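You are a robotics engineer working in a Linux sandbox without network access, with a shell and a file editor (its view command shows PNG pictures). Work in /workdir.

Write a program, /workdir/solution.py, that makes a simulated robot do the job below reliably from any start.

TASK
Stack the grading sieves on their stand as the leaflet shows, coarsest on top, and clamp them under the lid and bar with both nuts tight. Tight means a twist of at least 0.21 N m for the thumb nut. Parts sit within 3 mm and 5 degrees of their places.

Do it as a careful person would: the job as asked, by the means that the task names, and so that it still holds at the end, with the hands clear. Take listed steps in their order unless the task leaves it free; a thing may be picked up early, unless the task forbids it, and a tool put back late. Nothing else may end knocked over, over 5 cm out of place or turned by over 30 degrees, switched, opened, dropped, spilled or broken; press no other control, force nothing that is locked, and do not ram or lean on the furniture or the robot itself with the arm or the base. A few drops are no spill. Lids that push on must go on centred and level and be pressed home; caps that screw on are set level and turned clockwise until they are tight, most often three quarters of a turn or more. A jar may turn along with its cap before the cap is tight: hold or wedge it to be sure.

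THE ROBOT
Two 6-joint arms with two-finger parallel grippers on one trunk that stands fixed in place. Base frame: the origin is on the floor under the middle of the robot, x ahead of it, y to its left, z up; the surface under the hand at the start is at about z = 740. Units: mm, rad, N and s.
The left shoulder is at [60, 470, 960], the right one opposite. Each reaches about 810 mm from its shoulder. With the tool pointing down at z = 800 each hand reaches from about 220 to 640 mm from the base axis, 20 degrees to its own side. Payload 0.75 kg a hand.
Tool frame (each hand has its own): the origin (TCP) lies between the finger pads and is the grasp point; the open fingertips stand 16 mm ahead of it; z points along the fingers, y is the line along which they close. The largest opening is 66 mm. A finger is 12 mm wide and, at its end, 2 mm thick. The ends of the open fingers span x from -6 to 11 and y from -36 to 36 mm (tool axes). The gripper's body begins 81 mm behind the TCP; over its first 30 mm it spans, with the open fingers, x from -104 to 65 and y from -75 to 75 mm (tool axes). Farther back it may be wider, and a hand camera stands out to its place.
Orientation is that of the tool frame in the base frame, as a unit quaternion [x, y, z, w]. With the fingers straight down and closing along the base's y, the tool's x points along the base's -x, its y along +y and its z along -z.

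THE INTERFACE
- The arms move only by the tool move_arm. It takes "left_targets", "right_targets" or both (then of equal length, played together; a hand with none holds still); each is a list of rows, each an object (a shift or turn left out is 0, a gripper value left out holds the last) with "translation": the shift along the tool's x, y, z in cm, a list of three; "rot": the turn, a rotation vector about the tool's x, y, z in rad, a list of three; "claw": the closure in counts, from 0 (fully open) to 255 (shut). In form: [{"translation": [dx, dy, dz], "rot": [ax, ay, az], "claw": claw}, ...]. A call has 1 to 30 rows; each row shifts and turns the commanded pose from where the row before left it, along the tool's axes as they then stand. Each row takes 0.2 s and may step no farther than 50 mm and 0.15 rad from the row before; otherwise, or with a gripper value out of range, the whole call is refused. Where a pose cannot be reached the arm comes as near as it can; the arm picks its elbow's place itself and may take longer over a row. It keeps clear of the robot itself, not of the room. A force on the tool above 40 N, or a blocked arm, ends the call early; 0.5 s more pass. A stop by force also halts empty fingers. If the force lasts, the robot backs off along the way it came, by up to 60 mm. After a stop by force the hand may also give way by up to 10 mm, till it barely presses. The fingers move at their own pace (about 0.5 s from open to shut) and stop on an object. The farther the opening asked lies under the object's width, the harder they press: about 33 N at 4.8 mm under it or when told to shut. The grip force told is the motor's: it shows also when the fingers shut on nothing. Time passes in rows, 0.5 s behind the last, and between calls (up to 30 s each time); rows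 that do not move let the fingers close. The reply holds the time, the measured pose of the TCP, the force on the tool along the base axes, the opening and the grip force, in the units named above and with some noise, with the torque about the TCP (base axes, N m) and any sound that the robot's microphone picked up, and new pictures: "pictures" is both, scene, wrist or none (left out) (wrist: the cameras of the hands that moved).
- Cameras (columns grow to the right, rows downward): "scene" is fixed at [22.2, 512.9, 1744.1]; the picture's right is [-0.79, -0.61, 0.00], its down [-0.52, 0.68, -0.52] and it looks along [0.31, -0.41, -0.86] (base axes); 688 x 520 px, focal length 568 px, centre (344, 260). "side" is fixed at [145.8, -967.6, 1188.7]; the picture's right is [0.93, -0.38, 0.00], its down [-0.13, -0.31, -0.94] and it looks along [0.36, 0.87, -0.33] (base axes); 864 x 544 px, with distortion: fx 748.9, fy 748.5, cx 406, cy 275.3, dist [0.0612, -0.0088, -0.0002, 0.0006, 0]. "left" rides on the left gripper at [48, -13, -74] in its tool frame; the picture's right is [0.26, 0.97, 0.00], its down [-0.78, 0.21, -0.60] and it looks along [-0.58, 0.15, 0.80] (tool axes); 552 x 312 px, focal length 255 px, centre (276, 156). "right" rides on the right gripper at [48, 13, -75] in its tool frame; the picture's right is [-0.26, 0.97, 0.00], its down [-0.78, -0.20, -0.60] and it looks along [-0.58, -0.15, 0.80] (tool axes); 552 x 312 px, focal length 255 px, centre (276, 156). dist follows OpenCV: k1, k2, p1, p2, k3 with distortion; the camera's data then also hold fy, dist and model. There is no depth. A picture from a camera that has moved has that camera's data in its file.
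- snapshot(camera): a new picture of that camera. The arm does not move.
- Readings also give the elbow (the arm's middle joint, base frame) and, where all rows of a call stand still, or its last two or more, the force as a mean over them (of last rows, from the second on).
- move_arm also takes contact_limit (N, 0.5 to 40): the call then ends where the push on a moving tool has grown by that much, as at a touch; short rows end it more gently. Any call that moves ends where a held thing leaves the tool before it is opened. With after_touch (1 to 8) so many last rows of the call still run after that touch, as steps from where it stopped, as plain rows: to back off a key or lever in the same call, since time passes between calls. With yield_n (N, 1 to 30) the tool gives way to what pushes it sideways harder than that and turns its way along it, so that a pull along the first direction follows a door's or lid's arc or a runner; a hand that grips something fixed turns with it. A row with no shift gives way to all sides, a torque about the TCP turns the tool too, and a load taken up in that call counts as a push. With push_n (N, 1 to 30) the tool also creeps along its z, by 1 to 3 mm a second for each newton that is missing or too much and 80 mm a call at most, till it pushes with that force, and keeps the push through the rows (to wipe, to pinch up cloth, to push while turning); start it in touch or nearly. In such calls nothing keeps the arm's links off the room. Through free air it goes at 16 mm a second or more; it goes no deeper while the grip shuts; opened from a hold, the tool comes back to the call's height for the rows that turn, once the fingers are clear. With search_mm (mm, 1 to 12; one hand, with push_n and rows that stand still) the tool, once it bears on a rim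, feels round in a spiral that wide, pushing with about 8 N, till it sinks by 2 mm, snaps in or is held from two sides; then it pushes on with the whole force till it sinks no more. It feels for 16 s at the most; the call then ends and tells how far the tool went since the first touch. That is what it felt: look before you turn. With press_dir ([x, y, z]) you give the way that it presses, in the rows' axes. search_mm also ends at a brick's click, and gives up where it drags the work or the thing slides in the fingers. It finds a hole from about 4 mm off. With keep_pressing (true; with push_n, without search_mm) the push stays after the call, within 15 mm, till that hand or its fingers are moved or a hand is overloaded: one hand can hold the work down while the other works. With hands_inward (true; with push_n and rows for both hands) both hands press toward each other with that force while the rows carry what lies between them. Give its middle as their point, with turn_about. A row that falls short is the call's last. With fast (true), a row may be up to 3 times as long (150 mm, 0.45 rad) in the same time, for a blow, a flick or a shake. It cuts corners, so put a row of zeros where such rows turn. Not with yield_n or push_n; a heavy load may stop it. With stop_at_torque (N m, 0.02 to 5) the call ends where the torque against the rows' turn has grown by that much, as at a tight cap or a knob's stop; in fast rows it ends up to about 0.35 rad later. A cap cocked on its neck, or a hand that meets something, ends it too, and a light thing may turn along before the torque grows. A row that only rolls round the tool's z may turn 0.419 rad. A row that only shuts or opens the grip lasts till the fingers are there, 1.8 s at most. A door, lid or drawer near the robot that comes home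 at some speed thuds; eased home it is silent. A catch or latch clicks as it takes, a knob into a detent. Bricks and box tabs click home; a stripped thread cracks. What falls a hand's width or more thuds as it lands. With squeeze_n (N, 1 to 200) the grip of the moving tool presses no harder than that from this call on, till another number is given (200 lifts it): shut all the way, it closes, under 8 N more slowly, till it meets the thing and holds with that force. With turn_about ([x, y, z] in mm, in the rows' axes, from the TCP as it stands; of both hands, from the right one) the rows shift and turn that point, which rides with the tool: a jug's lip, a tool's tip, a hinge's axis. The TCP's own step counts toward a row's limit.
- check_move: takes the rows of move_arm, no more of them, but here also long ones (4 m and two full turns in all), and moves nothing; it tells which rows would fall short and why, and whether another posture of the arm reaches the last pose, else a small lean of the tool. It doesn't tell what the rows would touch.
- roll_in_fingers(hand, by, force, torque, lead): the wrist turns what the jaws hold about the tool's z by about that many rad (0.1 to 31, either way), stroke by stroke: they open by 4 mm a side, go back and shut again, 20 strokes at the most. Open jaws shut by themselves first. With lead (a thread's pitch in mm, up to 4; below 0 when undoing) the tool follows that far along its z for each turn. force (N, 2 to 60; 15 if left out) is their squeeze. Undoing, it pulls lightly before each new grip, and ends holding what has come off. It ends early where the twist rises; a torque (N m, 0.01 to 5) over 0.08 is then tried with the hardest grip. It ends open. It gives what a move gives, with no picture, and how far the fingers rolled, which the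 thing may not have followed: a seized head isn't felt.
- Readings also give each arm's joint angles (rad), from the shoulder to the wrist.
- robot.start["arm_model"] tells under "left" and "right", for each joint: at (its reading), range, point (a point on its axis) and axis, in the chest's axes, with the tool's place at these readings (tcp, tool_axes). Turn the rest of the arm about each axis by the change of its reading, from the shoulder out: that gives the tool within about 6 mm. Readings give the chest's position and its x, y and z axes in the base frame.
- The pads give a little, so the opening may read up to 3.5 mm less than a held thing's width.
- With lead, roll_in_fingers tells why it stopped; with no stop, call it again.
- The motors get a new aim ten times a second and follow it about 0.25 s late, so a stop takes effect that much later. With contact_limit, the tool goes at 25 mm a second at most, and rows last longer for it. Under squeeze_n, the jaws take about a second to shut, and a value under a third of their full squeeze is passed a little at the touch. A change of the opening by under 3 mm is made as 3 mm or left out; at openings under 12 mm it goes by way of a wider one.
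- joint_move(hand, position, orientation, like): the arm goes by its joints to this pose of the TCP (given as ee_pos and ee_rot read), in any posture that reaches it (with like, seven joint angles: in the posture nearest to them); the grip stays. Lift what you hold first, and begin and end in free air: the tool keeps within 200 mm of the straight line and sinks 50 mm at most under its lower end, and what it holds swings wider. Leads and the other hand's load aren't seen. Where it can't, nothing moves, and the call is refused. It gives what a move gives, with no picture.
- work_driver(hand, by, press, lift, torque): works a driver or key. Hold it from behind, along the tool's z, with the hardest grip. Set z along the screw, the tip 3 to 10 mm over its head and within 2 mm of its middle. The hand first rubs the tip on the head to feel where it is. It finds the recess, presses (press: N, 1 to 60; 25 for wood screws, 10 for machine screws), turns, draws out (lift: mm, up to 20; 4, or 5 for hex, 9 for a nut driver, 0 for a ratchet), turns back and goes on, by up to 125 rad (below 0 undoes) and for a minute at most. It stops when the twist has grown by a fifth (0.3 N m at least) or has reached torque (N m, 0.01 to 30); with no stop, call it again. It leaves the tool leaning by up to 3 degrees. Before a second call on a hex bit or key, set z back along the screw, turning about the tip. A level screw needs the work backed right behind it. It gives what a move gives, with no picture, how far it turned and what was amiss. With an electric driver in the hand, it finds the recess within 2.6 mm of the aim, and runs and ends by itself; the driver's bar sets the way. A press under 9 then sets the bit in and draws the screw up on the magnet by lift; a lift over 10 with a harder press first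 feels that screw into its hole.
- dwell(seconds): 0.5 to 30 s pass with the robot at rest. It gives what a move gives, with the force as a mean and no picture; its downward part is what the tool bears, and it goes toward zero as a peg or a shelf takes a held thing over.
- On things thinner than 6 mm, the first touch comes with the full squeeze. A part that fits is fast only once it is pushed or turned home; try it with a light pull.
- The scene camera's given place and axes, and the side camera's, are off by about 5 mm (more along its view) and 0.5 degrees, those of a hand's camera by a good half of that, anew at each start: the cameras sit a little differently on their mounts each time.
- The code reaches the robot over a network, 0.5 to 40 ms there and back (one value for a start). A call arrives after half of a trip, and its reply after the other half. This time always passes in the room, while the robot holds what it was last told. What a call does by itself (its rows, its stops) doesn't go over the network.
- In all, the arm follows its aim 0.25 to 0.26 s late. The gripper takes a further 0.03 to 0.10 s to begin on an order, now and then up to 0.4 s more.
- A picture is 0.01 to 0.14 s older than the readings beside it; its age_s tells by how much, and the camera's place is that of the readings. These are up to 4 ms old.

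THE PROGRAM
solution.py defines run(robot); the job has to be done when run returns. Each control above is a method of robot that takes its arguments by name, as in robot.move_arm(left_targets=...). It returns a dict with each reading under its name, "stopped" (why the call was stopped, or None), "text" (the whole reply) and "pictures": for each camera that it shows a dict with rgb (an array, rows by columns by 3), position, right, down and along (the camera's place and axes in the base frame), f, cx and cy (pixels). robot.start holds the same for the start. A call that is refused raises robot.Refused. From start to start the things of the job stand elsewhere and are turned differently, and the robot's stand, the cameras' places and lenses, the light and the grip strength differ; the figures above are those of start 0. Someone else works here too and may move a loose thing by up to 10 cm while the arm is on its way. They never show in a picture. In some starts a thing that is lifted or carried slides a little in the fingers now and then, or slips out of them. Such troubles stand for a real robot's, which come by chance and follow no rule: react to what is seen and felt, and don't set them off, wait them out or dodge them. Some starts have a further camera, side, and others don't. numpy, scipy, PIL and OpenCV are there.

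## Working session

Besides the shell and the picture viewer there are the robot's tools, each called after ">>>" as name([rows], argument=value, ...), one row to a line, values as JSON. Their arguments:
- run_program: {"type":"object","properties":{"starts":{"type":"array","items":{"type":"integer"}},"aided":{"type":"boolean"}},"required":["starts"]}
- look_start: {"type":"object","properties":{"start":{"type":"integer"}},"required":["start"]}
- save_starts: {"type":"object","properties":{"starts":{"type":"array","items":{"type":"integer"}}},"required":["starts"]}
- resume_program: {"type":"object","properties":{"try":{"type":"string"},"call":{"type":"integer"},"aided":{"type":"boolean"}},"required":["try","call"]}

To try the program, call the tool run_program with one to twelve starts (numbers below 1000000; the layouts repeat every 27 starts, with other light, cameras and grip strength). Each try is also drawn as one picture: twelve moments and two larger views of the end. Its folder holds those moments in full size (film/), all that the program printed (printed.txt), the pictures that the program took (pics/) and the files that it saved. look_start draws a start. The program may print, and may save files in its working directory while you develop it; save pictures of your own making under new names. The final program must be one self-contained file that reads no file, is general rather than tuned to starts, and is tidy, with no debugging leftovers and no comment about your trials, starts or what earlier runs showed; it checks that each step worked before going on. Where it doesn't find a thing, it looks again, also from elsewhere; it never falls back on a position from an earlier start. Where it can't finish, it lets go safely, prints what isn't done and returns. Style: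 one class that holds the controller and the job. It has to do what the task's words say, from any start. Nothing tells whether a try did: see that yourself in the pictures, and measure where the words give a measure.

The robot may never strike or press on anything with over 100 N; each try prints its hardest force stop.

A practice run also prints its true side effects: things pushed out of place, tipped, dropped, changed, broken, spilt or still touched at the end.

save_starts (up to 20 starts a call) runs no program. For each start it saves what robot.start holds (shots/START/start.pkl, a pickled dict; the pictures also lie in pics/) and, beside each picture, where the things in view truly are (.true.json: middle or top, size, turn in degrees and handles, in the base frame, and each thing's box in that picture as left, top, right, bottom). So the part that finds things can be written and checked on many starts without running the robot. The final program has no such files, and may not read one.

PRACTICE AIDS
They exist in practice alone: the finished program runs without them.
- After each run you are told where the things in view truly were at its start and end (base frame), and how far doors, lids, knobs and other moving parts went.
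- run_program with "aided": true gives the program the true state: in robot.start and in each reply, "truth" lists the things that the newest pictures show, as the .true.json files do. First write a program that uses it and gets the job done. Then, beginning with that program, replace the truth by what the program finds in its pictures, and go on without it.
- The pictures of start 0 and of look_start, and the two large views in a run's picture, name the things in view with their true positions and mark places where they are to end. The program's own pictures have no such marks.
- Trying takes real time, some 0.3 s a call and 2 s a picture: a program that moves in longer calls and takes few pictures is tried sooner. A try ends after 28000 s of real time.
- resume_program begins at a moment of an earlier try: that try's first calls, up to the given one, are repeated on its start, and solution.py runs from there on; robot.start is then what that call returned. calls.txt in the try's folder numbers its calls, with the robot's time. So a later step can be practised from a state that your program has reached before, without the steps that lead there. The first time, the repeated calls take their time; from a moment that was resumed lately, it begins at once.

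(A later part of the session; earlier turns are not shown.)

```bash
cd /workdir && cat src/f_handle.py
```

```text
    # ----- looking again -----

    def look_at(self, arm, point, yaw=0.0):
        """A view of a point from over it, or from as near to that as the arm gets."""
        bearing, prisms = heading(point - arm.shoulder), self.obstacles()
        short = np.clip(0.45 * (1000 - point[2]), 20, 110)
        for reach in range(int(np.clip(apart(point, arm.shoulder) - short, 230, 500)), 200, -30):
            for height in (930, 1030) if point[2] < TABLE + 100 and self.stand.place is not None else (1030,):
                joints = inverse(arm, arm.shoulder * [1, 1, 0] + reach * level(bearing) + height * UP, pointing(bearing + yaw))
                if joints is not None and self.gaps(arm, joints, prisms, 66).min() > 25:
                    self.travel(arm, joints)
                    return self.look(arm)
        return self.look(arm)

    def nearest_arm(self, point):
        return min(self.arms, key=lambda arm: apart(point, arm.shoulder))

    def find(self, part):
        """Search for a part that is not where it was last seen: near there first, then everywhere."""
        views, near, part.place, part.lost = [], part.place, None, False
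        if near is not None:
            arm = self.nearest_arm(near)
            self.take_turn(arm)
            self.set_fingers(arm, 66)
            for yaw in (0, 0.7, -0.7):
                views.append(self.look_at(arm, near, yaw))
                if self.locate(part, views, near):
                    return
        for arm in self.arms:
            views += self.sweep(arm)
            if self.locate(part, views):
                return
        self.park(self.arms[1])
        if not self.locate(part, [self.overlook()]):
            raise RuntimeError(f'the {part.name} is nowhere to be seen')

    # ----- taking and setting down -----

    def enter(self, arm, place, axes):
        """Go to a pose, the last of the way sideways if it lies between the posts."""
        if self.on_stand(place) and place[2] < TABLE + STUD + 10:
            self.go(arm, place + 70 * self.way_out(arm, place), axes)
            if not self.slide(arm, place, axes):
                raise RuntimeError(f'the {arm.name} hand met something at the stand')
        else:
            self.go(arm, place, axes)

    def leave(self, arm):
        tcp, tool = self.pose(arm)
        if self.on_stand(tcp) and tcp[2] < TABLE + STUD + 10:
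            self.slide(arm, tcp + 70 * self.way_out(arm, tcp), tool, 20.0)

    def take(self, part, plan):
        """Come down on a part with two looks on the way, grip it and lift it clear."""
        arm = plan.arm
        self.take_turn(arm)
        self.set_fingers(arm, OPENING[part.kind])
        part.axes = self.best_grip(arm, part, part.place, part.axes, plan.lean)[1]
        for back, approach in ((80, self.enter), (36, self.slide)):
            tcp, tool = self.grip_pose(arm, part, part.place, part.axes, plan.lean)
            approach(arm, tcp - back * tool[:, 2], tool)
            fit = self.sight_lying(self.look(arm), part, part)
            if fit is None:
                self.find(part)
                raise RuntimeError(f'the {part.name} was not at its place')
            part.place, part.axes = fit.place, fit.axes
        self.grasp(part, plan, 45)

    def grasp(self, part, plan, rise):
        arm = plan.arm
        tcp, tool = self.grip_pose(arm, part, part.place, part.axes, plan.lean)
        if part.kind == 'bar' and part.place[2] < self.surface(part.place) + BAR_LIFT / 2:
            tcp = tcp + 3 * UP
        self.settle(arm, tcp - 26 * tool[:, 2], tool, 2.0, 5.0)
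        if not self.slide(arm, tcp, tool):
            raise RuntimeError(f'the fingers met something at the {part.name}')
        self.settle(arm, tcp, tool, 1.5, 1.5)
        tcp, tool = self.pose(arm)
        if self.set_fingers(arm, 0) < GRIPPED[part.kind]:
            raise RuntimeError(f'the fingers missed the {part.name}')
        place, axes = tool.T @ (part.place - tcp), tool.T @ part.axes
        place[1] = -axes[1] @ self.pad(arm, part)
        self.held = SimpleNamespace(part=part, arm=arm, lean=plan.lean, place=place, axes=axes, seen=False)
        self.slide(arm, tcp + rise * UP, tool)
        self.check_hold()

    def held_pose(self):
        tcp, tool = self.pose(self.held.arm)
        return SimpleNamespace(place=tcp + tool @ self.held.place, axes=tool @ self.held.axes)

    def check_hold(self):
        """See how the part sits in the fingers: as before, unless it has clearly slid."""
        held, view = self.held, self.look(self.held.arm)
        if self.opening(held.arm) < GRIPPED[held.part.kind]:
            self.lose()
        modes = np.kron(np.eye(2), view.tool)
        same = held.seen and self.sight(view, held.part, self.held_pose(), modes * (0.4, 0.3, 0.4, 0.006, 0.006, 0.004), 0.12)
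        slid = self.sight(view, held.part, self.held_pose(), modes * (4, 1.2, 2.5, 0.03, 0.07, 0.03), 0.12)
        slid = slid or self.sight(view, held.part, self.held_pose(), modes * (7, 1.2, 5, 0.03, 0.25, 0.03), 0.12)
        fit = same if same and not (slid and slid.share > 1.15 * same.share) else slid
        held.seen = bool(fit)
        if fit:
            held.place, held.axes = view.tool.T @ (fit.place - view.tcp), view.tool.T @ fit.axes

    def lose(self):
        part, part.place, self.held = self.held.part, self.held_pose().place, None
        part.lost = True
        raise RuntimeError(f'the {part.name} slipped out of the fingers')

    def tool_for(self, place, axes):
        """The tool's pose that gives the held part this pose."""
        tool = axes @ self.held.axes.T
        return place - tool @ self.held.place, tool

    def align(self, place, axes, across=1.0, height=2.0):
        """Bring the held part's foot to this pose."""
        yaw = 0.005 if self.held.part.kind == 'bar' else 0.03
        return self.settle(self.held.arm, *self.tool_for(place, axes), across, height, self.held.place, yaw)

    def let_go(self):
        """Open the fingers and draw them back; gives a view of the part where it was left."""
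        arm, part, pose = self.held.arm, self.held.part, self.held_pose()
        part.place, part.axes, self.held = pose.place, pose.axes, None
        self.set_fingers(arm, OPENING[part.kind])
        tcp, tool = self.pose(arm)
        self.slide(arm, tcp + 35 * unit(UP - tool[:, 2]), tool)
        return self.look(arm)

    def set_down(self, place, axes):
        """Lay the held part on a free spot."""
        arm, part = self.held.arm, self.held.part
        self.go(arm, *self.tool_for(place + 50 * UP, axes))
        self.check_hold()
        self.slide(arm, *self.tool_for(place + 6 * UP, axes))
        self.align(place + 5 * UP, axes, 4.0)
        self.slide(arm, *self.tool_for(place - 2 * UP, axes), 5.0)
        fit = self.sight_lying(self.let_go(), part, part)
        if fit:
            part.place, part.axes = fit.place, fit.axes

    def free_spots(self, part, yaw, reaches, keep_out=(), count=8):
        """A few places, well apart and near these (arm, reach) pairs, where a part can lie flat with room for the fingers."""
        room = self.room
        radius, length = {'nut': (NUT_RADIUS + 8, 0), 'bar': (BAR[1], BAR[0] - BAR[1])}.get(part.kind, (RADIUS, 0))
        spots = np.dstack([GRID_X, GRID_Y, np.where(room.on_board > 0, BOARD, TABLE)])[::4, ::4].reshape(-1, 3)
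        spine = spots[:, None] + np.outer(np.linspace(-length, length, 7), level(yaw))
        fits = (at_cells(room.on_board, spots) > 28) | (at_cells(room.on_board, spine).max(1) < -radius - 8)
        fits &= at_cells(np.minimum(room.inside, ndimage.distance_transform_edt(~room.taken) * CELL), spine).min(1) > radius + 12
        fits[fits] = prism_gap(spine[fits], self.obstacles(but=[part]) + list(keep_out)).min((1, 2)) > radius + 18
        spots = spots[fits]
        cost = sum((abs(apart(spots.T, arm.shoulder) - reach) - 50).clip(0) ** 2 for arm, reach in reaches)
        cost += 10 * apart(spots.T, part.place)
        chosen = []
        while len(chosen) < count and np.isfinite(cost).any():
            chosen.append(spots[cost.argmin()])
            cost[apart(spots.T, chosen[-1]) < 35] = np.inf
        return chosen

    def onward(self, arm, part, place, axes):
        """The strain for this arm of taking a part from here, more so if it could not seat it with that grip."""
        return min(self.best_grip(arm, part, place, axes, lean)[0] + lean_cost(lean) + 6 * (abs(lean) > STEEPEST[part.kind])
                   for lean in LEANS)

    def shift(self, part, toward, keep_out=()):
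        """Move a part to a free spot that is handy for this arm; the other arm may hand it on inside keep_out."""
        options = []
        for arm in self.arms:
            yaws = np.arange(0, 180, 30) * DEG if part.kind == 'bar' else [0.0]
            reaches = [(arm, np.clip(apart(part.place, arm.shoulder) - 90, 430, 620)), (toward, 430)]
            for yaw in yaws if np.isfinite(self.onward(arm, part, part.place, part.axes)) else ():
                spots = [(spot, 0) for spot in self.free_spots(part, yaw, reaches, keep_out)]
                if keep_out and arm is not toward:
                    spots += [(spot, 5) for spot in self.free_spots(part, yaw, reaches, count=4)]
                for spot, detour in spots:
                    plan = apart(spot, part.place) > 20 and self.plan(part, spot, turn(2, yaw), [arm])
                    if plan:
                        options.append((plan.strain + detour + min(self.onward(toward, part, spot, plan.axes), 50), spot, plan))
        if not options:
            raise RuntimeError(f'there is no way to move the {part.name}')
        _, spot, plan = min(options, key=lambda option: option[0] + apart(option[1], part.place) / 400)
        self.take(part, plan)
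        self.set_down(spot, plan.axes)

    def set_aside(self):
        """Lay the held part on a free spot that its present grip allows."""
        arm, part = self.held.arm, self.held.part
        options = [(*self.best_grip(arm, part, spot, turn(2, yaw), self.held.lean), spot)
                   for yaw in np.arange(0, 180, 45 if part.kind == 'bar' else 180) * DEG
                   for spot in self.free_spots(part, yaw, [(arm, 430 + 200 * abs(self.held.lean))], count=16)]
        strain, axes, spot = min(options, key=lambda option: option[0], default=(np.inf, None, None))
        if not np.isfinite(strain):
            raise RuntimeError(f'there is no room to lay the {part.name} down')
        self.set_down(spot, axes)
```

```bash
cd /workdir && cat src/a_kin.py src/b_shapes.py
```

```text
"""Stack the grading sieves on their stand and clamp them under the lid and bar.

Lengths are in mm, angles in rad, and places in the robot's base frame.
"""
from types import SimpleNamespace

import cv2
import numpy as np
from scipy import ndimage
from scipy.spatial.transform import Rotation

UP = np.array([0.0, 0.0, 1.0])
DEG = np.pi / 180

# The arms: six driven joints each, mirrored about the robot's middle.
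DRIVEN = [0, 1, 3, 4, 5, 6]
UPPER_ARM = np.array([60.0, 0.0, 300.0])
FOREARM, HAND = 300.0, 199.7
MIDWAY = np.array([0, -0.26, 1.625, 0, 0.185, 0])     # the middle of each joint's range
SWING = np.array([2.9, 1.44, 1.275, 2.9, 1.935, 2.95])  # and how far it turns to either side
PLAY = np.array([2, 14, 8, 4, 3, 4]) / 1000         # how far friction keeps each joint behind its aim
SAG = np.array([0, 21, 4, 1.5, 3, -2]) / 1000       # and how far the arm's weight does
FINE = np.array([1, 0, 0, 1, 1, 1])                 # the joints that follow small moves
STILL = {'rot': [0, 0, 0]}


def turn(axis, angle):
    """Rotation matrices about x, y or z (axis 0, 1 or 2) for one angle or many."""
    angle = np.asarray(angle, float)
    i, j = (axis + 1) % 3, (axis + 2) % 3
    matrix = np.zeros(angle.shape + (3, 3))
    matrix[..., axis, axis] = 1
    matrix[..., i, i] = matrix[..., j, j] = np.cos(angle)
    matrix[..., j, i] = np.sin(angle)
    matrix[..., i, j] = -np.sin(angle)
    return matrix


def from_vector(vector):
    return Rotation.from_rotvec(vector).as_matrix()


def to_vector(matrix):
    return Rotation.from_matrix(matrix).as_rotvec()


def unit(vector):
    return vector / (np.linalg.norm(vector, axis=-1, keepdims=True) + 1e-12)


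def heading(vector):
    return np.arctan2(vector[1], vector[0])


def level(angle):
    """The horizontal unit vector with this heading."""
    return np.array([np.cos(angle), np.sin(angle), 0.0])


def wrap(angle, period=2 * np.pi):
    return (angle + period / 2) % period - period / 2


def apart(a, b):
    """Horizontal distance."""
    return np.hypot(a[0] - b[0], a[1] - b[1])


def pointing(yaw, lean=0.0, bank=0.0):
    """Tool axes: fingers down, camera looking along yaw, fingertips swung that way by lean."""
    return turn(2, yaw) @ turn(1, -lean) @ turn(0, bank) @ np.diag([-1.0, 1.0, -1.0])


def links(arm, joints):
    """TCP, tool axes, and a point on and the direction of each joint's axis."""
    q = np.moveaxis(np.asarray(joints, float), -1, 0)
    frames = [turn(2, arm.sign * q[0])]
    for axis, angle in ((1, q[1]), (1, q[2]), (2, arm.sign * q[3]), (1, q[4]), (2, arm.sign * q[5])):
        frames.append(frames[-1] @ turn(axis, angle))
    elbow = arm.shoulder + frames[1] @ UPPER_ARM
    wrist = elbow + FOREARM * frames[2][..., 2]
    pivots = [arm.shoulder, arm.shoulder, elbow, wrist, wrist, wrist]
    axes = [arm.sign * f[..., 2] if k in (0, 3, 5) else f[..., 1] for k, f in enumerate(frames)]
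    return wrist + HAND * frames[5][..., 2], frames[5], pivots, axes


def forward(arm, joints):
    return links(arm, joints)[:2]


def jacobian(arm, joints, point):
    """How a point that rides with the tool shifts and turns with each joint."""
    _, _, pivots, axes = links(arm, joints)
    axes = np.array(axes)
    return np.hstack([np.cross(axes, point - np.array(pivots)), axes]).T


def inverse(arm, place, axes):
    """The elbow-up joint angles for a tool pose, or None where it is out of reach."""
    wrist = place - HAND * axes[:, 2] - arm.shoulder
    upper, crank = np.linalg.norm(UPPER_ARM), np.arctan2(UPPER_ARM[0], UPPER_ARM[2])
    cosine = (wrist @ wrist - upper ** 2 - FOREARM ** 2) / (2 * upper * FOREARM)
    if abs(cosine) >= 1:
        return None
    bend, waist = np.arccos(cosine), heading(wrist)
    lift = np.arctan2(np.hypot(*wrist[:2]), wrist[2]) - np.arctan2(FOREARM * np.sin(bend), upper + FOREARM * cosine)
    rest = (turn(2, waist) @ turn(1, lift + bend)).T @ axes
    roll = wrap(np.arctan2(rest[1, 2], rest[0, 2]), np.pi)
    rest = turn(2, -roll) @ rest
    pitch, spin = np.arctan2(rest[0, 2], rest[2, 2]), np.arctan2(rest[1, 0], rest[1, 1])
    joints = np.array([arm.sign * waist, lift - crank, bend + crank, arm.sign * roll, pitch, arm.sign * spin])
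    return joints if (abs(joints - MIDWAY) < SWING).all() else None


def camera_pose(picture):
    u, _, v = np.linalg.svd(np.array([picture['right'], picture['down'], picture['along']]).T)
    return np.array(picture['position'], float), u @ v


def upright(direction):
    """The least turn that makes this direction point straight up."""
    axis = np.cross(direction, UP)
    return from_vector(unit(axis) * np.arctan2(np.linalg.norm(axis), direction[2]))


def tilt(axes):
    return np.arccos(np.clip(axes[2, 2], -1, 1))


# Colours as points in the plane of hue and saturation, after white balance.
PAINTS = {
    'table': (-0.165, 0.17), 'board': (0.30, 0.20), 'grey': (0.01, 0.01),
    'purple': (-0.01, -0.48), 'blue': (-0.44, -0.41), 'green': (-0.28, 0.46),
    'yellow': (0.53, 0.58), 'orange': (0.71, 0.31), 'red': (0.80, 0.05),
}
LABELS = list(PAINTS)
TABLE_RGB = np.array([0.735, 1.0, 0.80])
SIEVES = ['purple', 'blue', 'green', 'yellow', 'orange', 'red']     # finest to coarsest

# The things, each measured from the middle of its foot.
TABLE, BOARD = 740.0, 748.0
RADIUS, BORE, RIM, LEDGE, SKIRT = 49.1, 46.2, 29.0, 9.7, 7.0
PITCH = RIM - SKIRT
BASE, POST, COLLAR, STUD, STUD_RADIUS = np.array([95.0, 65.0, 20.0]), 72.0, 201.0, 229.0, 3.9
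BAR, BAR_LIFT = np.array([88.0, 13.0, 10.0]), 7.0
LID_RADIUS, LID_TOP, KNOB_RADIUS, KNOB_TOP = 50.0, 8.0, 13.5, 25.0
NUT_RADIUS, NUT_TOP, NUT_HEAD = 15.0, 16.0, 10.0
MIDDLE = {'sieve': 18.0, 'pan': 18.0, 'lid': 8.0, 'bar': 8.0, 'nut': 10.0, 'stand': 20.0, 'studs': 215.0}
OPENING = {'sieve': 30.0, 'pan': 30.0, 'lid': 52.0, 'bar': 50.0, 'nut': 55.0}    # of the fingers, to take each
GRIPPED = {'sieve': 0.4, 'pan': 0.4, 'lid': 18.0, 'bar': 18.0, 'nut': 20.0}     # the least opening with each between them
STEP = {'pan': 20.0, 'sieve': PITCH, 'lid': PITCH, 'nut': 17.0}   # from its support's foot to each one's
DEPTH = {'pan': 4.0, 'sieve': SKIRT, 'lid': SKIRT, 'bar': 28.0, 'nut': 11.0}        # how far each goes into or over it
NUT_REACH = 548.0       # from a shoulder, with the hand upright over a stud
CAUGHT = {'pan': 3.0, 'sieve': 4.0, 'lid': 3.5, 'bar': 4.0, 'nut': 4.2}          # standing higher than this, it has caught
STROKE, TWIST = 5.6, 0.26       # one turn of the wrist on a nut, and the torque (N m) that ends it
PIVOT = 61.0            # pulled by one post, the stand turns about a point this far beyond its middle
LEANS = np.array([0, 10, -10, 20, -20, 30, -30, 42, -42, 55]) * DEG
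STEEPEST = {'pan': 0.55, 'sieve': 0.55, 'lid': 0.75, 'bar': 0.55, 'nut': 0.2}       # lean of the hand that seats each
# Postures for the first look round: bearing, reach, height, yaw, lean and bank.
SURVEY = [(15, 250, 1040, -30, -10, 0), (12, 420, 1040, -25, -10, 0), (30, 300, 1030, -20, -10, 15),
          (55, 330, 1030, 0, -10, 0), (55, 480, 1030, -80, 0, 15), (45, 480, 1040, 0, -5, -10),
          (35, 520, 1030, -150, 0, 0), (15, 480, 1030, -70, 0, 0), (8, 500, 1030, 90, 0, 0), (10, 330, 1030, 60, -10, -15)]

# The grid of the plan views of the table.
CELL = 3.0
GRID_X, GRID_Y = np.meshgrid(np.arange(150, 1000, CELL), np.arange(-800, 1000, CELL), indexing='ij')


def chroma(rgb):
    red, green, blue = np.moveaxis(rgb, -1, 0)
    return np.stack([red - (green + blue) / 2, 0.866 * (green - blue)], -1) / (rgb.max(-1, keepdims=True) + 2)


def likeness(rgb, test):
    """How much pixels look like the inner side of an edge of this sort."""
    if test in ('dark', 'light', 'shade'):
        return np.log((rgb.mean(-1) if test == 'shade' else rgb.min(-1)) + 10) * (-1 if test == 'dark' else 1)
    colour = chroma(rgb)
    if test in SIEVES:
        paint = np.array(PAINTS[test])
        along, off = colour @ unit(paint), colour @ unit(paint[::-1] * [1, -1])
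        pale = np.clip((along - 2.5 * abs(off)) / 0.2, 0, 1)
        return 0.6 * pale + 0.5 * np.maximum(1 - np.linalg.norm(colour - paint, axis=-1) / 0.5, 0)
    like = np.maximum(1 - np.linalg.norm(colour - PAINTS['grey'], axis=-1) / 0.22, 0)
    return 0.6 * like - np.log(rgb.max(-1) + 10) if test == 'black' else like


def sample(image, pixels):
    """An image's values at any array of (column, row) places."""
    flat = pixels.reshape(-1, 2).astype(np.float32)
    padded = np.resize(flat, (len(flat) // 1000 + 1, 1000, 2))
    values = cv2.remap(image, padded, None, cv2.INTER_LINEAR, borderMode=cv2.BORDER_REPLICATE)
    return values.reshape(-1, *image.shape[2:])[:len(flat)].reshape(pixels.shape[:-1] + image.shape[2:])


def circle(radius, height, middle=(0.0, 0.0), count=72):
    """An outline is an array of [point, tangent, way out of the surface] rows."""
    out = turn(2, np.arange(count) * 2 * np.pi / count)[..., 0]
    return np.stack([radius * out + [*middle, height], np.cross(UP, out), out], 1)


def lobes():
    """The outline of a thumb nut's top."""
    angles = np.arange(64) * np.pi / 32
    points = (14.75 + 0.65 * np.cos(8 * angles))[:, None] * turn(2, angles)[..., 0] + NUT_TOP * UP
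    along = unit(np.roll(points, -1, 0) - np.roll(points, 1, 0))
    return np.stack([points, along, np.cross(along, UP)], 1)


def line(start, end, out, spacing=5):
    start, end = np.array(start, float), np.array(end, float)
    count = max(3, int(np.linalg.norm(end - start) / spacing))
    points = start + np.outer((np.arange(count) + 0.5) / count, end - start)
    return np.stack(np.broadcast_arrays(points, unit(end - start), np.array(out, float)), 1)


def faces(outline, eye):
    return np.einsum('ij,ij->i', outline[:, 2], eye - outline[:, 0]) > 0


def wall(top, drop, eye):
    """The silhouette of an upright wall: its foot where it faces the eye, else its top."""
    outline = top.copy()
    outline[faces(top, eye), 0, 2] -= drop
    return outline


def hollow(top, bottom, eye):
    """The silhouette of the inside of a round wall, less what its near side hides."""
    top, bottom, radius = top * [[1], [1], [-1]], bottom * [[1], [1], [-1]], np.hypot(*top[0, 0, :2])
    outline = np.where(faces(top, eye)[:, None, None], bottom, top)
    points = outline[:, 0]
    at_rim = points + (eye - points) * ((top[0, 0, 2] - points[:, 2]) / (eye[2] - points[:, 2]))[:, None]
    return outline[np.hypot(*at_rim[:, :2].T) < radius + 0.01]


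def rectangle(size, end_spacing=5):
    x, y, z = size
    return np.vstack([line((k * x, -y, z), (k * x, y, z), (k, 0, 0), end_spacing) for k in (1, -1)]
                     + [line((-x, k * y, z), (x, k * y, z), (0, k, 0)) for k in (1, -1)])


def stud(middle, eye):
    """The silhouette of a stud and the collar under it."""
    side = unit(np.cross(UP, eye - [*middle, 0]))
    tip, collar = circle(STUD_RADIUS - 0.9, STUD, middle, 12), circle(8.9, COLLAR, middle, 28)
    flanks = [line(k * STUD_RADIUS * side + [*middle, COLLAR + 7], k * STUD_RADIUS * side + [*middle, STUD - 2], k * side, 2)
              for k in (1, -1)]
    return np.vstack(flanks + [tip[~faces(tip, eye)], wall(collar[abs(collar[:, 2] @ side) > 0.55], 5, eye)])


def outlines(part, eye):
    """The edges that a part shows to an eye in its own frame, each with the test that finds it."""
    if part.kind in ('sieve', 'pan'):
        inside = hollow(circle(BORE, RIM - 0.3), circle(BORE, LEDGE), eye)
        chamfer = circle(BORE, RIM - 1.3) * [[1], [1], [-1]]
        paint, near = part.name if part.kind == 'sieve' else 'light', inside[:, 0, 2] > LEDGE
        return [(paint, wall(circle(RADIUS, RIM), PITCH - 0.5, eye)), (paint, inside[near]), ('shade', inside[~near]),
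                ('shade', chamfer[faces(chamfer, eye)])]
    if part.kind == 'lid':
        return [('light', wall(circle(LID_RADIUS, LID_TOP), 2, eye)),
                ('dark', wall(circle(KNOB_RADIUS, KNOB_TOP, count=36), KNOB_TOP - LID_TOP, eye))]
    if part.kind == 'bar':
        top = rectangle(BAR, 3)
        return [('grey', top[~faces(top, eye)]), ('light', top[faces(top, eye)])] + [
            ('dark', circle(4.2, BAR[2], (x, 0), 10)) for x in (POST, -POST)]
    if part.kind == 'nut':
        return [('black or light', wall(lobes(), NUT_HEAD, eye)), ('dark or light', circle(4.3, NUT_TOP, count=24))]
    if part.kind == 'studs':
        return [('grey or dark', stud((x, 0), eye)) for x in (POST, -POST)]
    top = rectangle(BASE - [1, 1, 0])
    return [('grey', top[~faces(top, eye)]),
            ('dark', np.vstack([wall(circle(51.7, BASE[2] + 4), 4, eye), hollow(circle(47.3, BASE[2] + 4), circle(47.3, BASE[2]), eye)]))]


def stencil(kind, yaw):
    """Where a part's own colour lies in a plan view, and where the table shows around it."""
    reach = {'stand': 150, 'bar': 114, 'nut': 36}.get(kind, 78)
    x, y = np.mgrid[-reach:reach + 1:CELL, -reach:reach + 1:CELL]
    along, across = np.abs(x * np.cos(yaw) + y * np.sin(yaw)), np.abs(y * np.cos(yaw) - x * np.sin(yaw))
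    if kind in ('stand', 'bar'):
        size = BASE if kind == 'stand' else BAR
        beyond = np.maximum(along - size[0], across - size[1])
    else:
        beyond = np.hypot(x, y) - (NUT_RADIUS if kind == 'nut' else RADIUS)
    if kind == 'sieve':
        return abs(beyond + 1) < 2.5, (beyond < -25) | (abs(beyond - 22) < 5)
    return beyond < -3, abs(beyond - 13) < 5


def finger(width, side):
    """The corners of one finger in the tool frame."""
    corners = np.array([[-7, 0, 17], [7, 0, 17], [-7, 3, 17], [7, 3, 17], [-24, 0, -58], [24, 0, -58],
                        [-25, 24, -45], [25, 24, -45], [-25, 26, -68], [25, 26, -68]], float)
    return (corners + [0, width / 2, 0]) * [1, side, 1]


def hand_balls(arm, width):
    """Balls (x, y, z, radius) that fill the gripper, the first four of them its fingertips."""
    half = width / 2
    balls = [(0, k * (half + y), z, r) for y, z, r in ((1, 11, 5), (4, -2, 9), (7, -18, 13)) for k in (1, -1)]
    balls += [(j * x, k * (half + 11), z, 15) for x, z in ((8, -36), (11, -58)) for j in (1, -1) for k in (1, -1)]
    balls += [(x, y, -94, 19) for x in (13, -13) for y in (-60, -30, 0, 30, 60)]
    balls += [(-8, 0, -125, 30), (0, 0, -165, 32), (0, 0, -200, 35), (50, 13 * arm.sign, -85, 16)]
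    return np.array(balls + [(-60, 0, -120, 23), (-85, 0, -112, 27), (-103, 0, -105, 25)], float)


def part_balls(part):
    """Balls that fill a part, in its own frame."""
    if part.kind == 'nut':
        return np.array([[0, 0, 12, 15.0]])
    if part.kind == 'bar':
        return np.array([[x, 0, 9, 13] for x in np.linspace(-76, 76, 9)])
    radius = 8 if part.kind == 'lid' else 14
    return np.column_stack([circle(RADIUS - radius, radius, count=16)[:, 0], np.full(16, radius)])


def hull(part):
    """Points that enclose a part, in its own frame."""
    if part.kind == 'bar':
        return np.vstack([rectangle(BAR * [1, 1, k])[:, 0] for k in (0, 1)])
    rings = {'nut': ((8, 0), (NUT_RADIUS, NUT_TOP - NUT_HEAD), (NUT_RADIUS, NUT_TOP)),
             'lid': ((BORE, 0), (LID_RADIUS, LID_TOP), (KNOB_RADIUS, KNOB_TOP))}.get(
        part.kind, ((BORE, 0), (RADIUS, SKIRT), (RADIUS, RIM)))
    return np.vstack([circle(*ring)[:, 0] for ring in rings])


def lean_cost(lean):
    return 3 * abs(lean) + 20 * max(abs(lean) - 0.55, 0)


def towed(pivot, path, side):
    """The stand's places and yaws as one post is led along a path (or along many) and the pivot trails it."""
    ways = []
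    for post in path:
        ways.append(unit(post - pivot))
        pivot = post - (POST + PIVOT) * ways[-1]
    ways = np.array(ways)
    return path - POST * ways, np.arctan2(side * ways[..., 1], side * ways[..., 0])


def prism(place, top, radius, size=(0, 0), yaw=0.0):
    """An upright obstacle: a rectangle of this half size, widened all round by the radius."""
    return [place[0], place[1], top, radius, size[0], size[1], yaw]


def prism_gap(points, prisms):
    """The level distance from each point to each prism, below zero inside."""
    x, y, _, radius, half_x, half_y, yaw = np.asarray(prisms, float).reshape(-1, 7).T
    dx, dy = points[..., :1] - x, points[..., 1:2] - y
    along = abs(dx * np.cos(yaw) + dy * np.sin(yaw)) - half_x
    across = abs(dy * np.cos(yaw) - dx * np.sin(yaw)) - half_y
    return np.hypot(np.maximum(along, 0), np.maximum(across, 0)) + np.minimum(np.maximum(along, across), 0) - radius


def footprint(part):
    yaw = heading(part.axes[:, 0])
    if part.kind in ('stand', 'bar'):
        size = BASE if part.kind == 'stand' else BAR
        return prism(part.place, part.place[2] + size[2], 0, size, yaw)
    radius, height = (NUT_RADIUS, NUT_TOP) if part.kind == 'nut' else (RADIUS, RIM)
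    return prism(part.place, part.place[2] + height + radius * np.sin(tilt(part.axes)), radius + 1)


def at_cells(image, points):
    """A plan view's values under these points."""
    rows = np.clip(np.rint((points[..., 0] - GRID_X[0, 0]) / CELL), 0, image.shape[0] - 1).astype(int)
    columns = np.clip(np.rint((points[..., 1] - GRID_Y[0, 0]) / CELL), 0, image.shape[1] - 1).astype(int)
    return image[rows, columns]


def patches(mask, least_area):
    """A mask's large patches, each as a mask of its own."""
    labels = ndimage.label(ndimage.binary_opening(mask, iterations=4))[0]
    return [labels == index + 1 for index in np.flatnonzero(np.bincount(labels.ravel())[1:] * CELL ** 2 > least_area)]


def bounds(mask):
    """The smallest rectangle round a mask, as a prism."""
    middle, size, angle = cv2.minAreaRect(np.float32([GRID_X[mask], GRID_Y[mask]]).T.copy())
    return prism(middle, 0, 0, np.array(size) / 2 + CELL / 2, angle * DEG)
```

```bash
cd /workdir && cat src/d_vision.py
```

```text
    # ----- pictures -----

    def develop(self, reply, camera):
        """Turn a camera's picture into a view: balanced colours, colour labels and the fingers' mask."""
        picture = reply['pictures'][camera]
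        rgb = cv2.GaussianBlur(picture['rgb'].astype(np.float32), (0, 0), 0.6)
        rgb *= self.white_balance(camera, rgb)
        view = SimpleNamespace(rgb=rgb, focal=picture['f'], arm=None,
                               centre=np.array([picture['cx'], picture['cy']]) - 0.5,
                               free=np.pad(np.ones(np.array(rgb.shape[:2]) - 6, np.uint8), 3))
        smooth = cv2.GaussianBlur(chroma(rgb), (0, 0), 0.5)
        view.label = np.uint8(np.linalg.norm(smooth[..., None, :] - np.float32(list(PAINTS.values())), axis=-1).argmin(-1))
        view.eye, view.axes = camera_pose(picture)
        for arm in self.arms:
            if arm.name == camera:
                view.arm, view.joints, view.width = arm, self.reading(arm), self.opening(arm)
                self.aim_view(view)
                self.mask_fingers(view)
        return view

    def white_balance(self, camera, rgb):
        """The gains that give the table top its known colour, kept as a running median for each camera."""
        pixels = rgb[::3, ::3].reshape(-1, 3)
        pixels = pixels[(pixels[:, 1] > 45) & (pixels[:, 1] < 230)]
        ratios = pixels / pixels[:, 1:2]
        ratios = ratios[(ratios[:, 0] < 0.87) & (ratios[:, 2] < 0.93)]
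        mode, near = TABLE_RGB, []
        for reach in (0.14, 0.1, 0.06, 0.06):
            near = ratios[np.linalg.norm(ratios - mode, axis=1) < reach]
            mode = np.median(near, 0) if len(near) else mode
        gains = self.gains.setdefault(camera, [])
        if len(near) > 300:
            gains.append(TABLE_RGB / mode)
        return np.float32(np.median(gains, 0) if gains else np.ones(3))

    def aim_view(self, view):
        """Place a hand's view by the present calibration."""
        arm = view.arm
        view.tcp, view.tool = forward(arm, view.joints + arm.error[:6])
        view.eye = view.tcp + view.tool @ (arm.mount[0] + arm.error[6:9])
        view.axes = view.tool @ from_vector(arm.error[9:]) @ arm.mount[1]

    def mask_fingers(self, view):
        covered = np.zeros_like(view.free)
        for side in (1, -1):
            corners = finger(view.width, side)
            points = (corners[:, None] + np.linspace(0, 1, 25)[:, None, None, None] * (corners - corners[:, None]))
            pixels, depth = self.project(view, view.tcp + points.reshape(-1, 3) @ view.tool.T)
            cv2.fillConvexPoly(covered, cv2.convexHull(np.int32(pixels[depth > 8])), 1)
        dark = (view.label == LABELS.index('grey')) | (view.rgb.max(-1) < 45)
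        view.free &= 1 - cv2.dilate(cv2.dilate(covered, np.ones((15, 15))) & dark | cv2.erode(covered, np.ones((15, 15))),
                                    np.ones((5, 5)))

    @staticmethod
    def project(view, points):
        seen = (points - view.eye) @ view.axes
        return seen[..., :2] / np.maximum(seen[..., 2:], 1) * view.focal + view.centre, seen[..., 2]

    def visible(self, view, points):
        pixels, depth = self.project(view, points)
        return (depth > 20) & (sample(view.free, np.clip(pixels, -5, 5000)) > 0)

    # ----- finding things in plan views -----

    def plan_view(self, views, height, paints):
        """The share of each group of paints at each cell of a level plane, and how well the cell was seen."""
        points = np.dstack([GRID_X, GRID_Y, np.full(GRID_X.shape, height)]).astype(np.float32)
        shares, seen = np.zeros((len(paints),) + GRID_X.shape, np.float32), np.zeros(GRID_X.shape, np.float32)
        for view in views:
            pixels, depth = self.project(view, points)
            pixels = np.clip(pixels, -5, 5000).astype(np.float32)
            label = cv2.remap((view.label + 1) * view.free, pixels, None, cv2.INTER_NEAREST)
            steep = (view.eye[2] - height) / np.linalg.norm(points - view.eye, axis=-1)
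            weight = np.where((label > 0) & (depth > 20) & (steep > 0.45), steep ** 6, 0)
            seen += weight
            for share, group in zip(shares, paints):
                share += weight * np.isin(label, [LABELS.index(paint) + 1 for paint in group])
        return shares / np.maximum(seen, 1e-6), seen

    def candidates(self, part, views, near=None, reach=130):
        """The likeliest poses of a part that lies on the table, best first."""
        paint = part.name if part.kind == 'sieve' else 'grey'
        height = (TABLE + BOARD) / 2 + (MIDDLE[part.kind] if part.kind != 'bar' else 18)
        (own, bare), seen = self.plan_view(views, height, [[paint], ['table', 'board']])
        seen = np.float32(seen > 0)
        if part.kind == 'sieve':
            own, bare = cv2.dilate(own, np.ones((3, 3))) * seen, (1 - own) * seen
        yaws = np.arange(0, 180, 6) * DEG if part.kind in ('stand', 'bar') else [0.0]
        scores = []
        for yaw in yaws:
            score = 1
            for image, kernel in zip((own, bare), stencil(part.kind, yaw)):
                kernel = np.float32(kernel / kernel.sum())
                score = score * cv2.filter2D(image, -1, kernel) / (0.7 * cv2.filter2D(seen, -1, kernel) + 0.3)
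            scores.append(score)
        best, which = np.max(scores, 0), np.argmax(scores, 0)
        if near is not None:
            best[np.hypot(GRID_X - near[0], GRID_Y - near[1]) > reach] = 0
        found = []
        while len(found) < 5 and best.max() > 0.3:
            cell = np.unravel_index(best.argmax(), best.shape)
            place = np.array([GRID_X[cell], GRID_Y[cell], 0.0])
            place[2] = self.surface(place) + (BAR_LIFT if part.kind == 'bar' else 0)
            found.append(SimpleNamespace(place=place, axes=turn(2, yaws[which[cell]]), score=float(best[cell])))
            best[np.hypot(GRID_X - place[0], GRID_Y - place[1]) < (25 if part.kind == 'nut' else 70)] = 0
        return found

    # ----- fitting outlines -----

    def edges(self, view, part, place, axes, window):
        """Edges across the part's outline within so many pixels: how good, how far off, and how a move shifts them."""
        steps = np.arange(-window - 2, window + 2.1, 0.5)
        scores, misses, rows, total = [], [], [], 0
        for test, outline in outlines(part, axes.T @ (view.eye - place)):
            total += len(outline)
            outline = outline @ axes.T
            outline = outline[self.visible(view, place + outline[:, 0])] if len(outline) else outline
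            if not len(outline):
                continue
            points = place + outline[:, 0]
            pixels, depth = self.project(view, points)
            along = self.project(view, points + (0.4 if part.kind == 'nut' else 1.0) * outline[:, 1])[0] - pixels
            normals = unit(along[:, ::-1] * [1, -1])
            normals *= np.sign(((self.project(view, points + 0.1 * outline[:, 2])[0] - pixels) * normals).sum(1))[:, None]
            across = pixels[:, None] + steps[:, None] * normals[:, None]
            rgb = np.median([sample(view.rgb, across + k * along[:, None]) for k in (-1.8, -0.9, 0, 0.9, 1.8)], 0)
            change = np.linalg.norm(rgb[:, 2:] - rgb[:, :-2], axis=2)
            before, peak, after = change[:, 2:-4], change[:, 3:-3], change[:, 4:-2]
            like = np.array([likeness(rgb, option) for option in test.split(' or ')])
            drop = (like[..., :-8] - like[..., 8:]).max(0)
            found = (peak >= before) & (peak >= after) & (drop > 0.1) & (sample(view.free, across)[:, 4:-4] > 0)
            scores.append(found * np.sqrt(peak) * np.minimum(drop, 0.8))
            misses.append(steps[4:-4] + 0.25 * (before - after) / np.minimum(before - 2 * peak + after, -1e-6))
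            lever = np.column_stack([normals * view.focal, -((pixels - view.centre) * normals).sum(1)])
            lever = lever / depth[:, None] @ view.axes.T
            rows.append(np.hstack([lever, np.cross(outline[:, 0] - MIDDLE[part.kind] * axes[:, 2], lever)]))
        if sum(map(len, rows)) < 12:
            return None
        return SimpleNamespace(score=np.vstack(scores), miss=np.vstack(misses), rows=np.vstack(rows), steps=steps[4:-4], total=total)

    @staticmethod
    def likeliest_move(edges, spread):
        """The move of a part, out of many tried, that lays most of its outline on edges."""
        random = np.random.default_rng(0)
        score = edges.score / (0.6 * edges.score.max(1, keepdims=True) + 0.6)
        moves, scatter = np.zeros((1, 6)), 1.3
        for blur in np.geomspace(max(edges.steps[-1] / 6, 1.2), 0.8, 4):
            moves = moves[random.integers(len(moves), size=1500)] + scatter * random.normal(size=(1500, 6))
            field = (score[:, None] * np.exp(-0.5 * ((edges.steps[:, None] - edges.steps) / blur) ** 2)).max(2)
            index = np.rint(2 * (edges.rows @ spread @ moves.T - edges.steps[0])).astype(int) + 1
            value = np.take_along_axis(np.pad(field, ((0, 0), (1, 1))), index.clip(0, len(edges.steps) + 1), 1).sum(0)
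            moves, scatter = moves[np.argsort(0.4 * (moves ** 2).sum(1) - value)[:25]], scatter * 0.42
        return spread @ moves[0]

    def fit(self, view, part, guess, spread):
        """Fit a part's outline to a view. spread: the shifts and turns from the guess that are still likely."""
        spread, offset = np.diag(spread) if np.ndim(spread) == 1 else spread, MIDDLE[part.kind] * UP
        prior = np.linalg.inv(spread @ spread.T)
        middle, axes, moved = guess.place + guess.axes @ offset, guess.axes, np.zeros(6)
        widest = np.clip(3 * abs(spread[:3]).max() * view.focal / np.linalg.norm(middle - view.eye), 5, 32)
        for stage, window in enumerate((widest, widest / 2 + 2, 3.0, 2.5)):
            edges = self.edges(view, part, middle - axes @ offset, axes, window)
            if edges is None or edges.score.any(1).sum() < 12:
                return None
            if stage < 2:
                step = self.likeliest_move(edges, spread / (1 + stage))
            else:
                found = edges.score.any(1)
                pick = (edges.score * np.exp(-0.5 * (edges.steps / window) ** 2))[found].argmax(1)
                miss, rows = edges.miss[found, pick], edges.rows[found]
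                step, scale = np.zeros(6), window * 0.3
                for _ in range(6):
                    weight = 1 / (1 + ((miss - rows @ step) / scale) ** 2) ** 2 / scale ** 2
                    information = rows.T @ (rows * weight[:, None]) + prior
                    step = np.linalg.solve(information, rows.T @ (weight * miss) - prior @ moved)
            middle, axes, moved = middle + step[:3], from_vector(step[3:]) @ axes, moved + step
        good = (abs(miss - rows @ step) < 1.0).sum()
        return SimpleNamespace(place=middle - axes @ offset, axes=axes, middle=middle, doubt=np.linalg.inv(information),
                               match=good / len(found), share=good / edges.total, view=view)

    # ----- calibration -----

    def remember(self, part, fit):
        """Keep where a hand's camera saw a resting part, as evidence for the calibration."""
        view = fit.view
        ray = view.axes.T @ (fit.middle - view.eye)
        doubt = view.axes.T @ fit.doubt[:3, :3] @ view.axes * 2 + np.outer(ray, ray) * 0.008 ** 2
        doubt += np.eye(3) * (0.5 ** 2 + ray @ ray * 0.002 ** 2)
        self.sightings.append(SimpleNamespace(view=SimpleNamespace(arm=view.arm, joints=view.joints), ray=ray,
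                                              whiten=np.linalg.cholesky(np.linalg.inv(doubt)).T, mark=part.mark))

    def calibrate(self):
        """Find the joints' zero errors and the cameras' seats that make all the sightings agree."""
        marks = list({id(s.mark): s.mark for s in self.sightings}.values())
        column = {id(mark): 24 + 3 * k for k, mark in enumerate(marks)}
        spread = np.tile(np.r_[np.array([1.5, 1.5, 2, 3, 3, 3]) * DEG, [2.0] * 3, [0.3 * DEG] * 3], 2)
        for softness in (30, 10, 4, 2.5, 2.5):
            size = 24 + 3 * len(marks)
            normal, right = np.zeros((size, size)), np.zeros(size)
            normal[:24, :24] = np.diag(spread ** -2)
            right[:24] = -np.concatenate([arm.error for arm in self.arms]) * spread ** -2
            for mark in marks:
                k = column[id(mark)]
                sure = np.array([100.0, 100.0, mark.doubt]) ** -2
                sure[2] /= 1 + ((mark.height - mark.point[2]) / mark.doubt / softness) ** 2
                normal[k:k + 3, k:k + 3] += np.diag(sure)
                right[k + 2] += sure[2] * (mark.height - mark.point[2])
            for sighting in self.sightings:
                view, arm, point = sighting.view, sighting.view.arm, sighting.mark.point
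                self.aim_view(view)
                whiten = sighting.whiten @ view.axes.T
                miss = whiten @ (point - view.eye - view.axes @ sighting.ray)
                rows = whiten @ np.hstack([jacobian(arm, view.joints + arm.error[:6], point)[:3], view.tool,
                                           np.cross(view.tool.T, point - view.eye).T, -np.eye(3)])
                weight = 1 / (1 + miss @ miss / softness ** 2)
                index = np.r_[12 * self.arms.index(arm) + np.arange(12), column[id(sighting.mark)] + np.arange(3)]
                normal[np.ix_(index, index)] += weight * rows.T @ rows
                right[index] += weight * rows.T @ miss
                sighting.miss = np.linalg.norm(miss)
            step = np.linalg.solve(normal, right)
            for k, arm in enumerate(self.arms):
                arm.error = arm.error + step[12 * k:12 * k + 12]
            for mark in marks:
                mark.point = mark.point + step[column[id(mark)]:][:3]
        self.doubt = np.sqrt(np.diag(np.linalg.inv(normal))[:24])

    # ----- knowing where things are -----

    def sight(self, view, part, guess, spread=(5, 5, 4, 0.08, 0.08, 0.06), least=0.3):
        """A fit that is good enough to trust, with at least this share of the outline seen, or None."""
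        spins = turn(2, np.array([0, 15, 30] if part.kind == 'nut' else [0]) * DEG)
        fits = [self.fit(view, part, SimpleNamespace(place=guess.place, axes=guess.axes @ spin), spread) for spin in spins]
        fit = max(filter(None, fits), key=lambda fit: fit.share, default=None)
        if fit is None or fit.match < 0.4 or fit.share < least:
            return None
        if part.kind not in ('bar', 'stand', 'studs'):
            fit.axes = from_vector(np.cross(guess.axes[:, 2], fit.axes[:, 2])) @ guess.axes
        if part.kind in ('pan', 'lid') and least >= 0.3:
            knob, disc = (np.median(sample(view.rgb, self.project(view, fit.place + ring[:, 0] @ fit.axes.T)[0]))
                          for ring in (circle(8, KNOB_TOP - 3), circle(32, LID_TOP)))
            if (knob < 0.55 * disc) != (part.kind == 'lid'):
                return None
        return fit

    def sight_lying(self, view, part, guess, least=0.2):
        """A fit of a resting part: lying flat, unless it clearly does not."""
        flat = SimpleNamespace(place=guess.place, axes=upright(guess.axes[:, 2]) @ guess.axes)
        if not self.on_stand(guess.place):
            flat.place = guess.place * [1, 1, 0] + (self.surface(guess.place) + (BAR_LIFT if part.kind == 'bar' else 0)) * UP
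        fits = [self.sight(view, part, flat, (5, 5, 2, 0.004, 0.004, 0.1), least=least),
                self.sight(view, part, guess, (5, 5, 4, 0.15, 0.15, 0.1), least=least)]
        return max(filter(None, fits), key=lambda fit: fit.share * (1.12 if fit is fits[0] else 1), default=None)

    def hunt(self, views, part, reach, least=0.25):
        """The best fit of an upright part within this reach of where it was, or None."""
        steps = np.arange(-reach, reach + 1, 20)
        yaws = np.arange(-1 - reach // 40, 2 + reach // 40) * 0.17 if part.kind in ('bar', 'stand') else [0]
        guesses = [SimpleNamespace(place=part.place + [x, y, 0], axes=turn(2, yaw) @ part.axes)
                   for x in steps for y in steps for yaw in yaws]
        spread = (7, 7, 0.3 if part.kind == 'bar' else 2, 0.005, 0.005, 0.06)
        fits = [self.sight(view, part, guess, spread, least) for view in views for guess in guesses]
        return max(filter(None, fits), key=lambda fit: fit.share * fit.match, default=None)

    def locate(self, part, views, near=None):
        """Search the views for a part that lies on the table; True if it was found."""
        best, most = [], 0.0
        for guess in self.candidates(part, views, near):
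            others = [footprint(other) for other in self.things() if other is not part]
            if part.kind == 'nut' and prism_gap(guess.place, others).min(initial=99) < 4:
                continue
            spread = (6, 6, 4, 0.1, 0.1, 0.08) if part.kind != 'stand' else (6, 6, 2, 0.01, 0.01, 0.08)
            fits = [fit for fit in (self.sight(view, part, guess, spread) for view in views) if fit]
            evidence = guess.score * max((fit.share * fit.match for fit in fits), default=0)
            if evidence > most:
                best, most = fits, evidence
        if best:
            self.accept(part, best, anew=True)
        return bool(best)

    def accept(self, part, fits, anew=False):
        """Take a part's pose from its surest fit, and let the hands' fits count toward the calibration."""
        fit = min(fits, key=lambda fit: np.trace(fit.doubt[:3, :3]) + (0 if fit.view.arm else 100))
        if anew or part.mark is None or apart(fit.middle, part.mark.point) > 8:
            part.mark = SimpleNamespace(point=fit.middle, height=fit.middle[2], doubt=50.0)
        part.place, part.axes = fit.place, fit.axes
        self.rest_mark(part)
        for fit in fits:
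            if fit.view.arm:
                self.remember(part, fit)

    def rest_mark(self, part):
        """Tell the calibration how high a part must lie, where that is known."""
        reach = {'nut': NUT_RADIUS, 'bar': 0, 'stand': 0}.get(part.kind, RADIUS - 3)
        low, high = self.surface(part.place, -0.3 * reach), self.surface(part.place, reach)
        rest = (low + high) / 2 + (BAR_LIFT if part.kind == 'bar' else 0)
        if abs(part.place[2] - rest) < 12:
            part.mark.height = rest + MIDDLE[part.kind]
            part.mark.doubt = 1.0 if low == high and self.room else 4.0

    def sweep(self, arm):
        """Views of the table from all over an arm's side."""
        self.take_turn(arm)
        views = []
        for pose in SURVEY:
            self.travel(arm, self.posture(arm, *pose))
            views.append(self.look(arm))
        return views

    def survey(self):
        """Calibrate the arms on the sieves, then find everything and map the room."""
        for arm in self.arms:
            self.move(arm, [self.lifted(arm, self.joints(arm), 1035), self.posture(arm, 15, 250, 1040)])
            arm.parked = True
        views = [view for arm in self.arms for view in self.sweep(arm)]
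        self.understand(views, [self.overlook()])

    def understand(self, views, fixed):
        for part in self.layers[1:7]:
            fits = [self.sight(view, part, guess, (8, 8, 12, 0.08, 0.08, 0.01)) for view in views
                    if (view.label == LABELS.index(part.name)).sum() > 150 for guess in self.candidates(part, [view])[:1]]
            fits = [fit for fit in fits if fit]
            if fits:
                point = np.median([fit.middle for fit in fits], 0)
                part.mark = SimpleNamespace(point=point, height=BOARD - 1 + MIDDLE['sieve'], doubt=3.0)
                for fit in fits:
                    self.remember(part, fit)
        for _ in range(2):
            self.calibrate()
            self.sightings = []
            for view in views:
                self.aim_view(view)
            for part in [self.stand] + self.parts:
                part.place = None
            for part in [self.stand] + self.parts:
                self.locate(part, views) or self.locate(part, fixed)
            self.map_room(views + fixed)
        self.calibrate()
        for part in self.things():
            part.place = part.mark.point - MIDDLE[part.kind] * part.axes[:, 2]
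```

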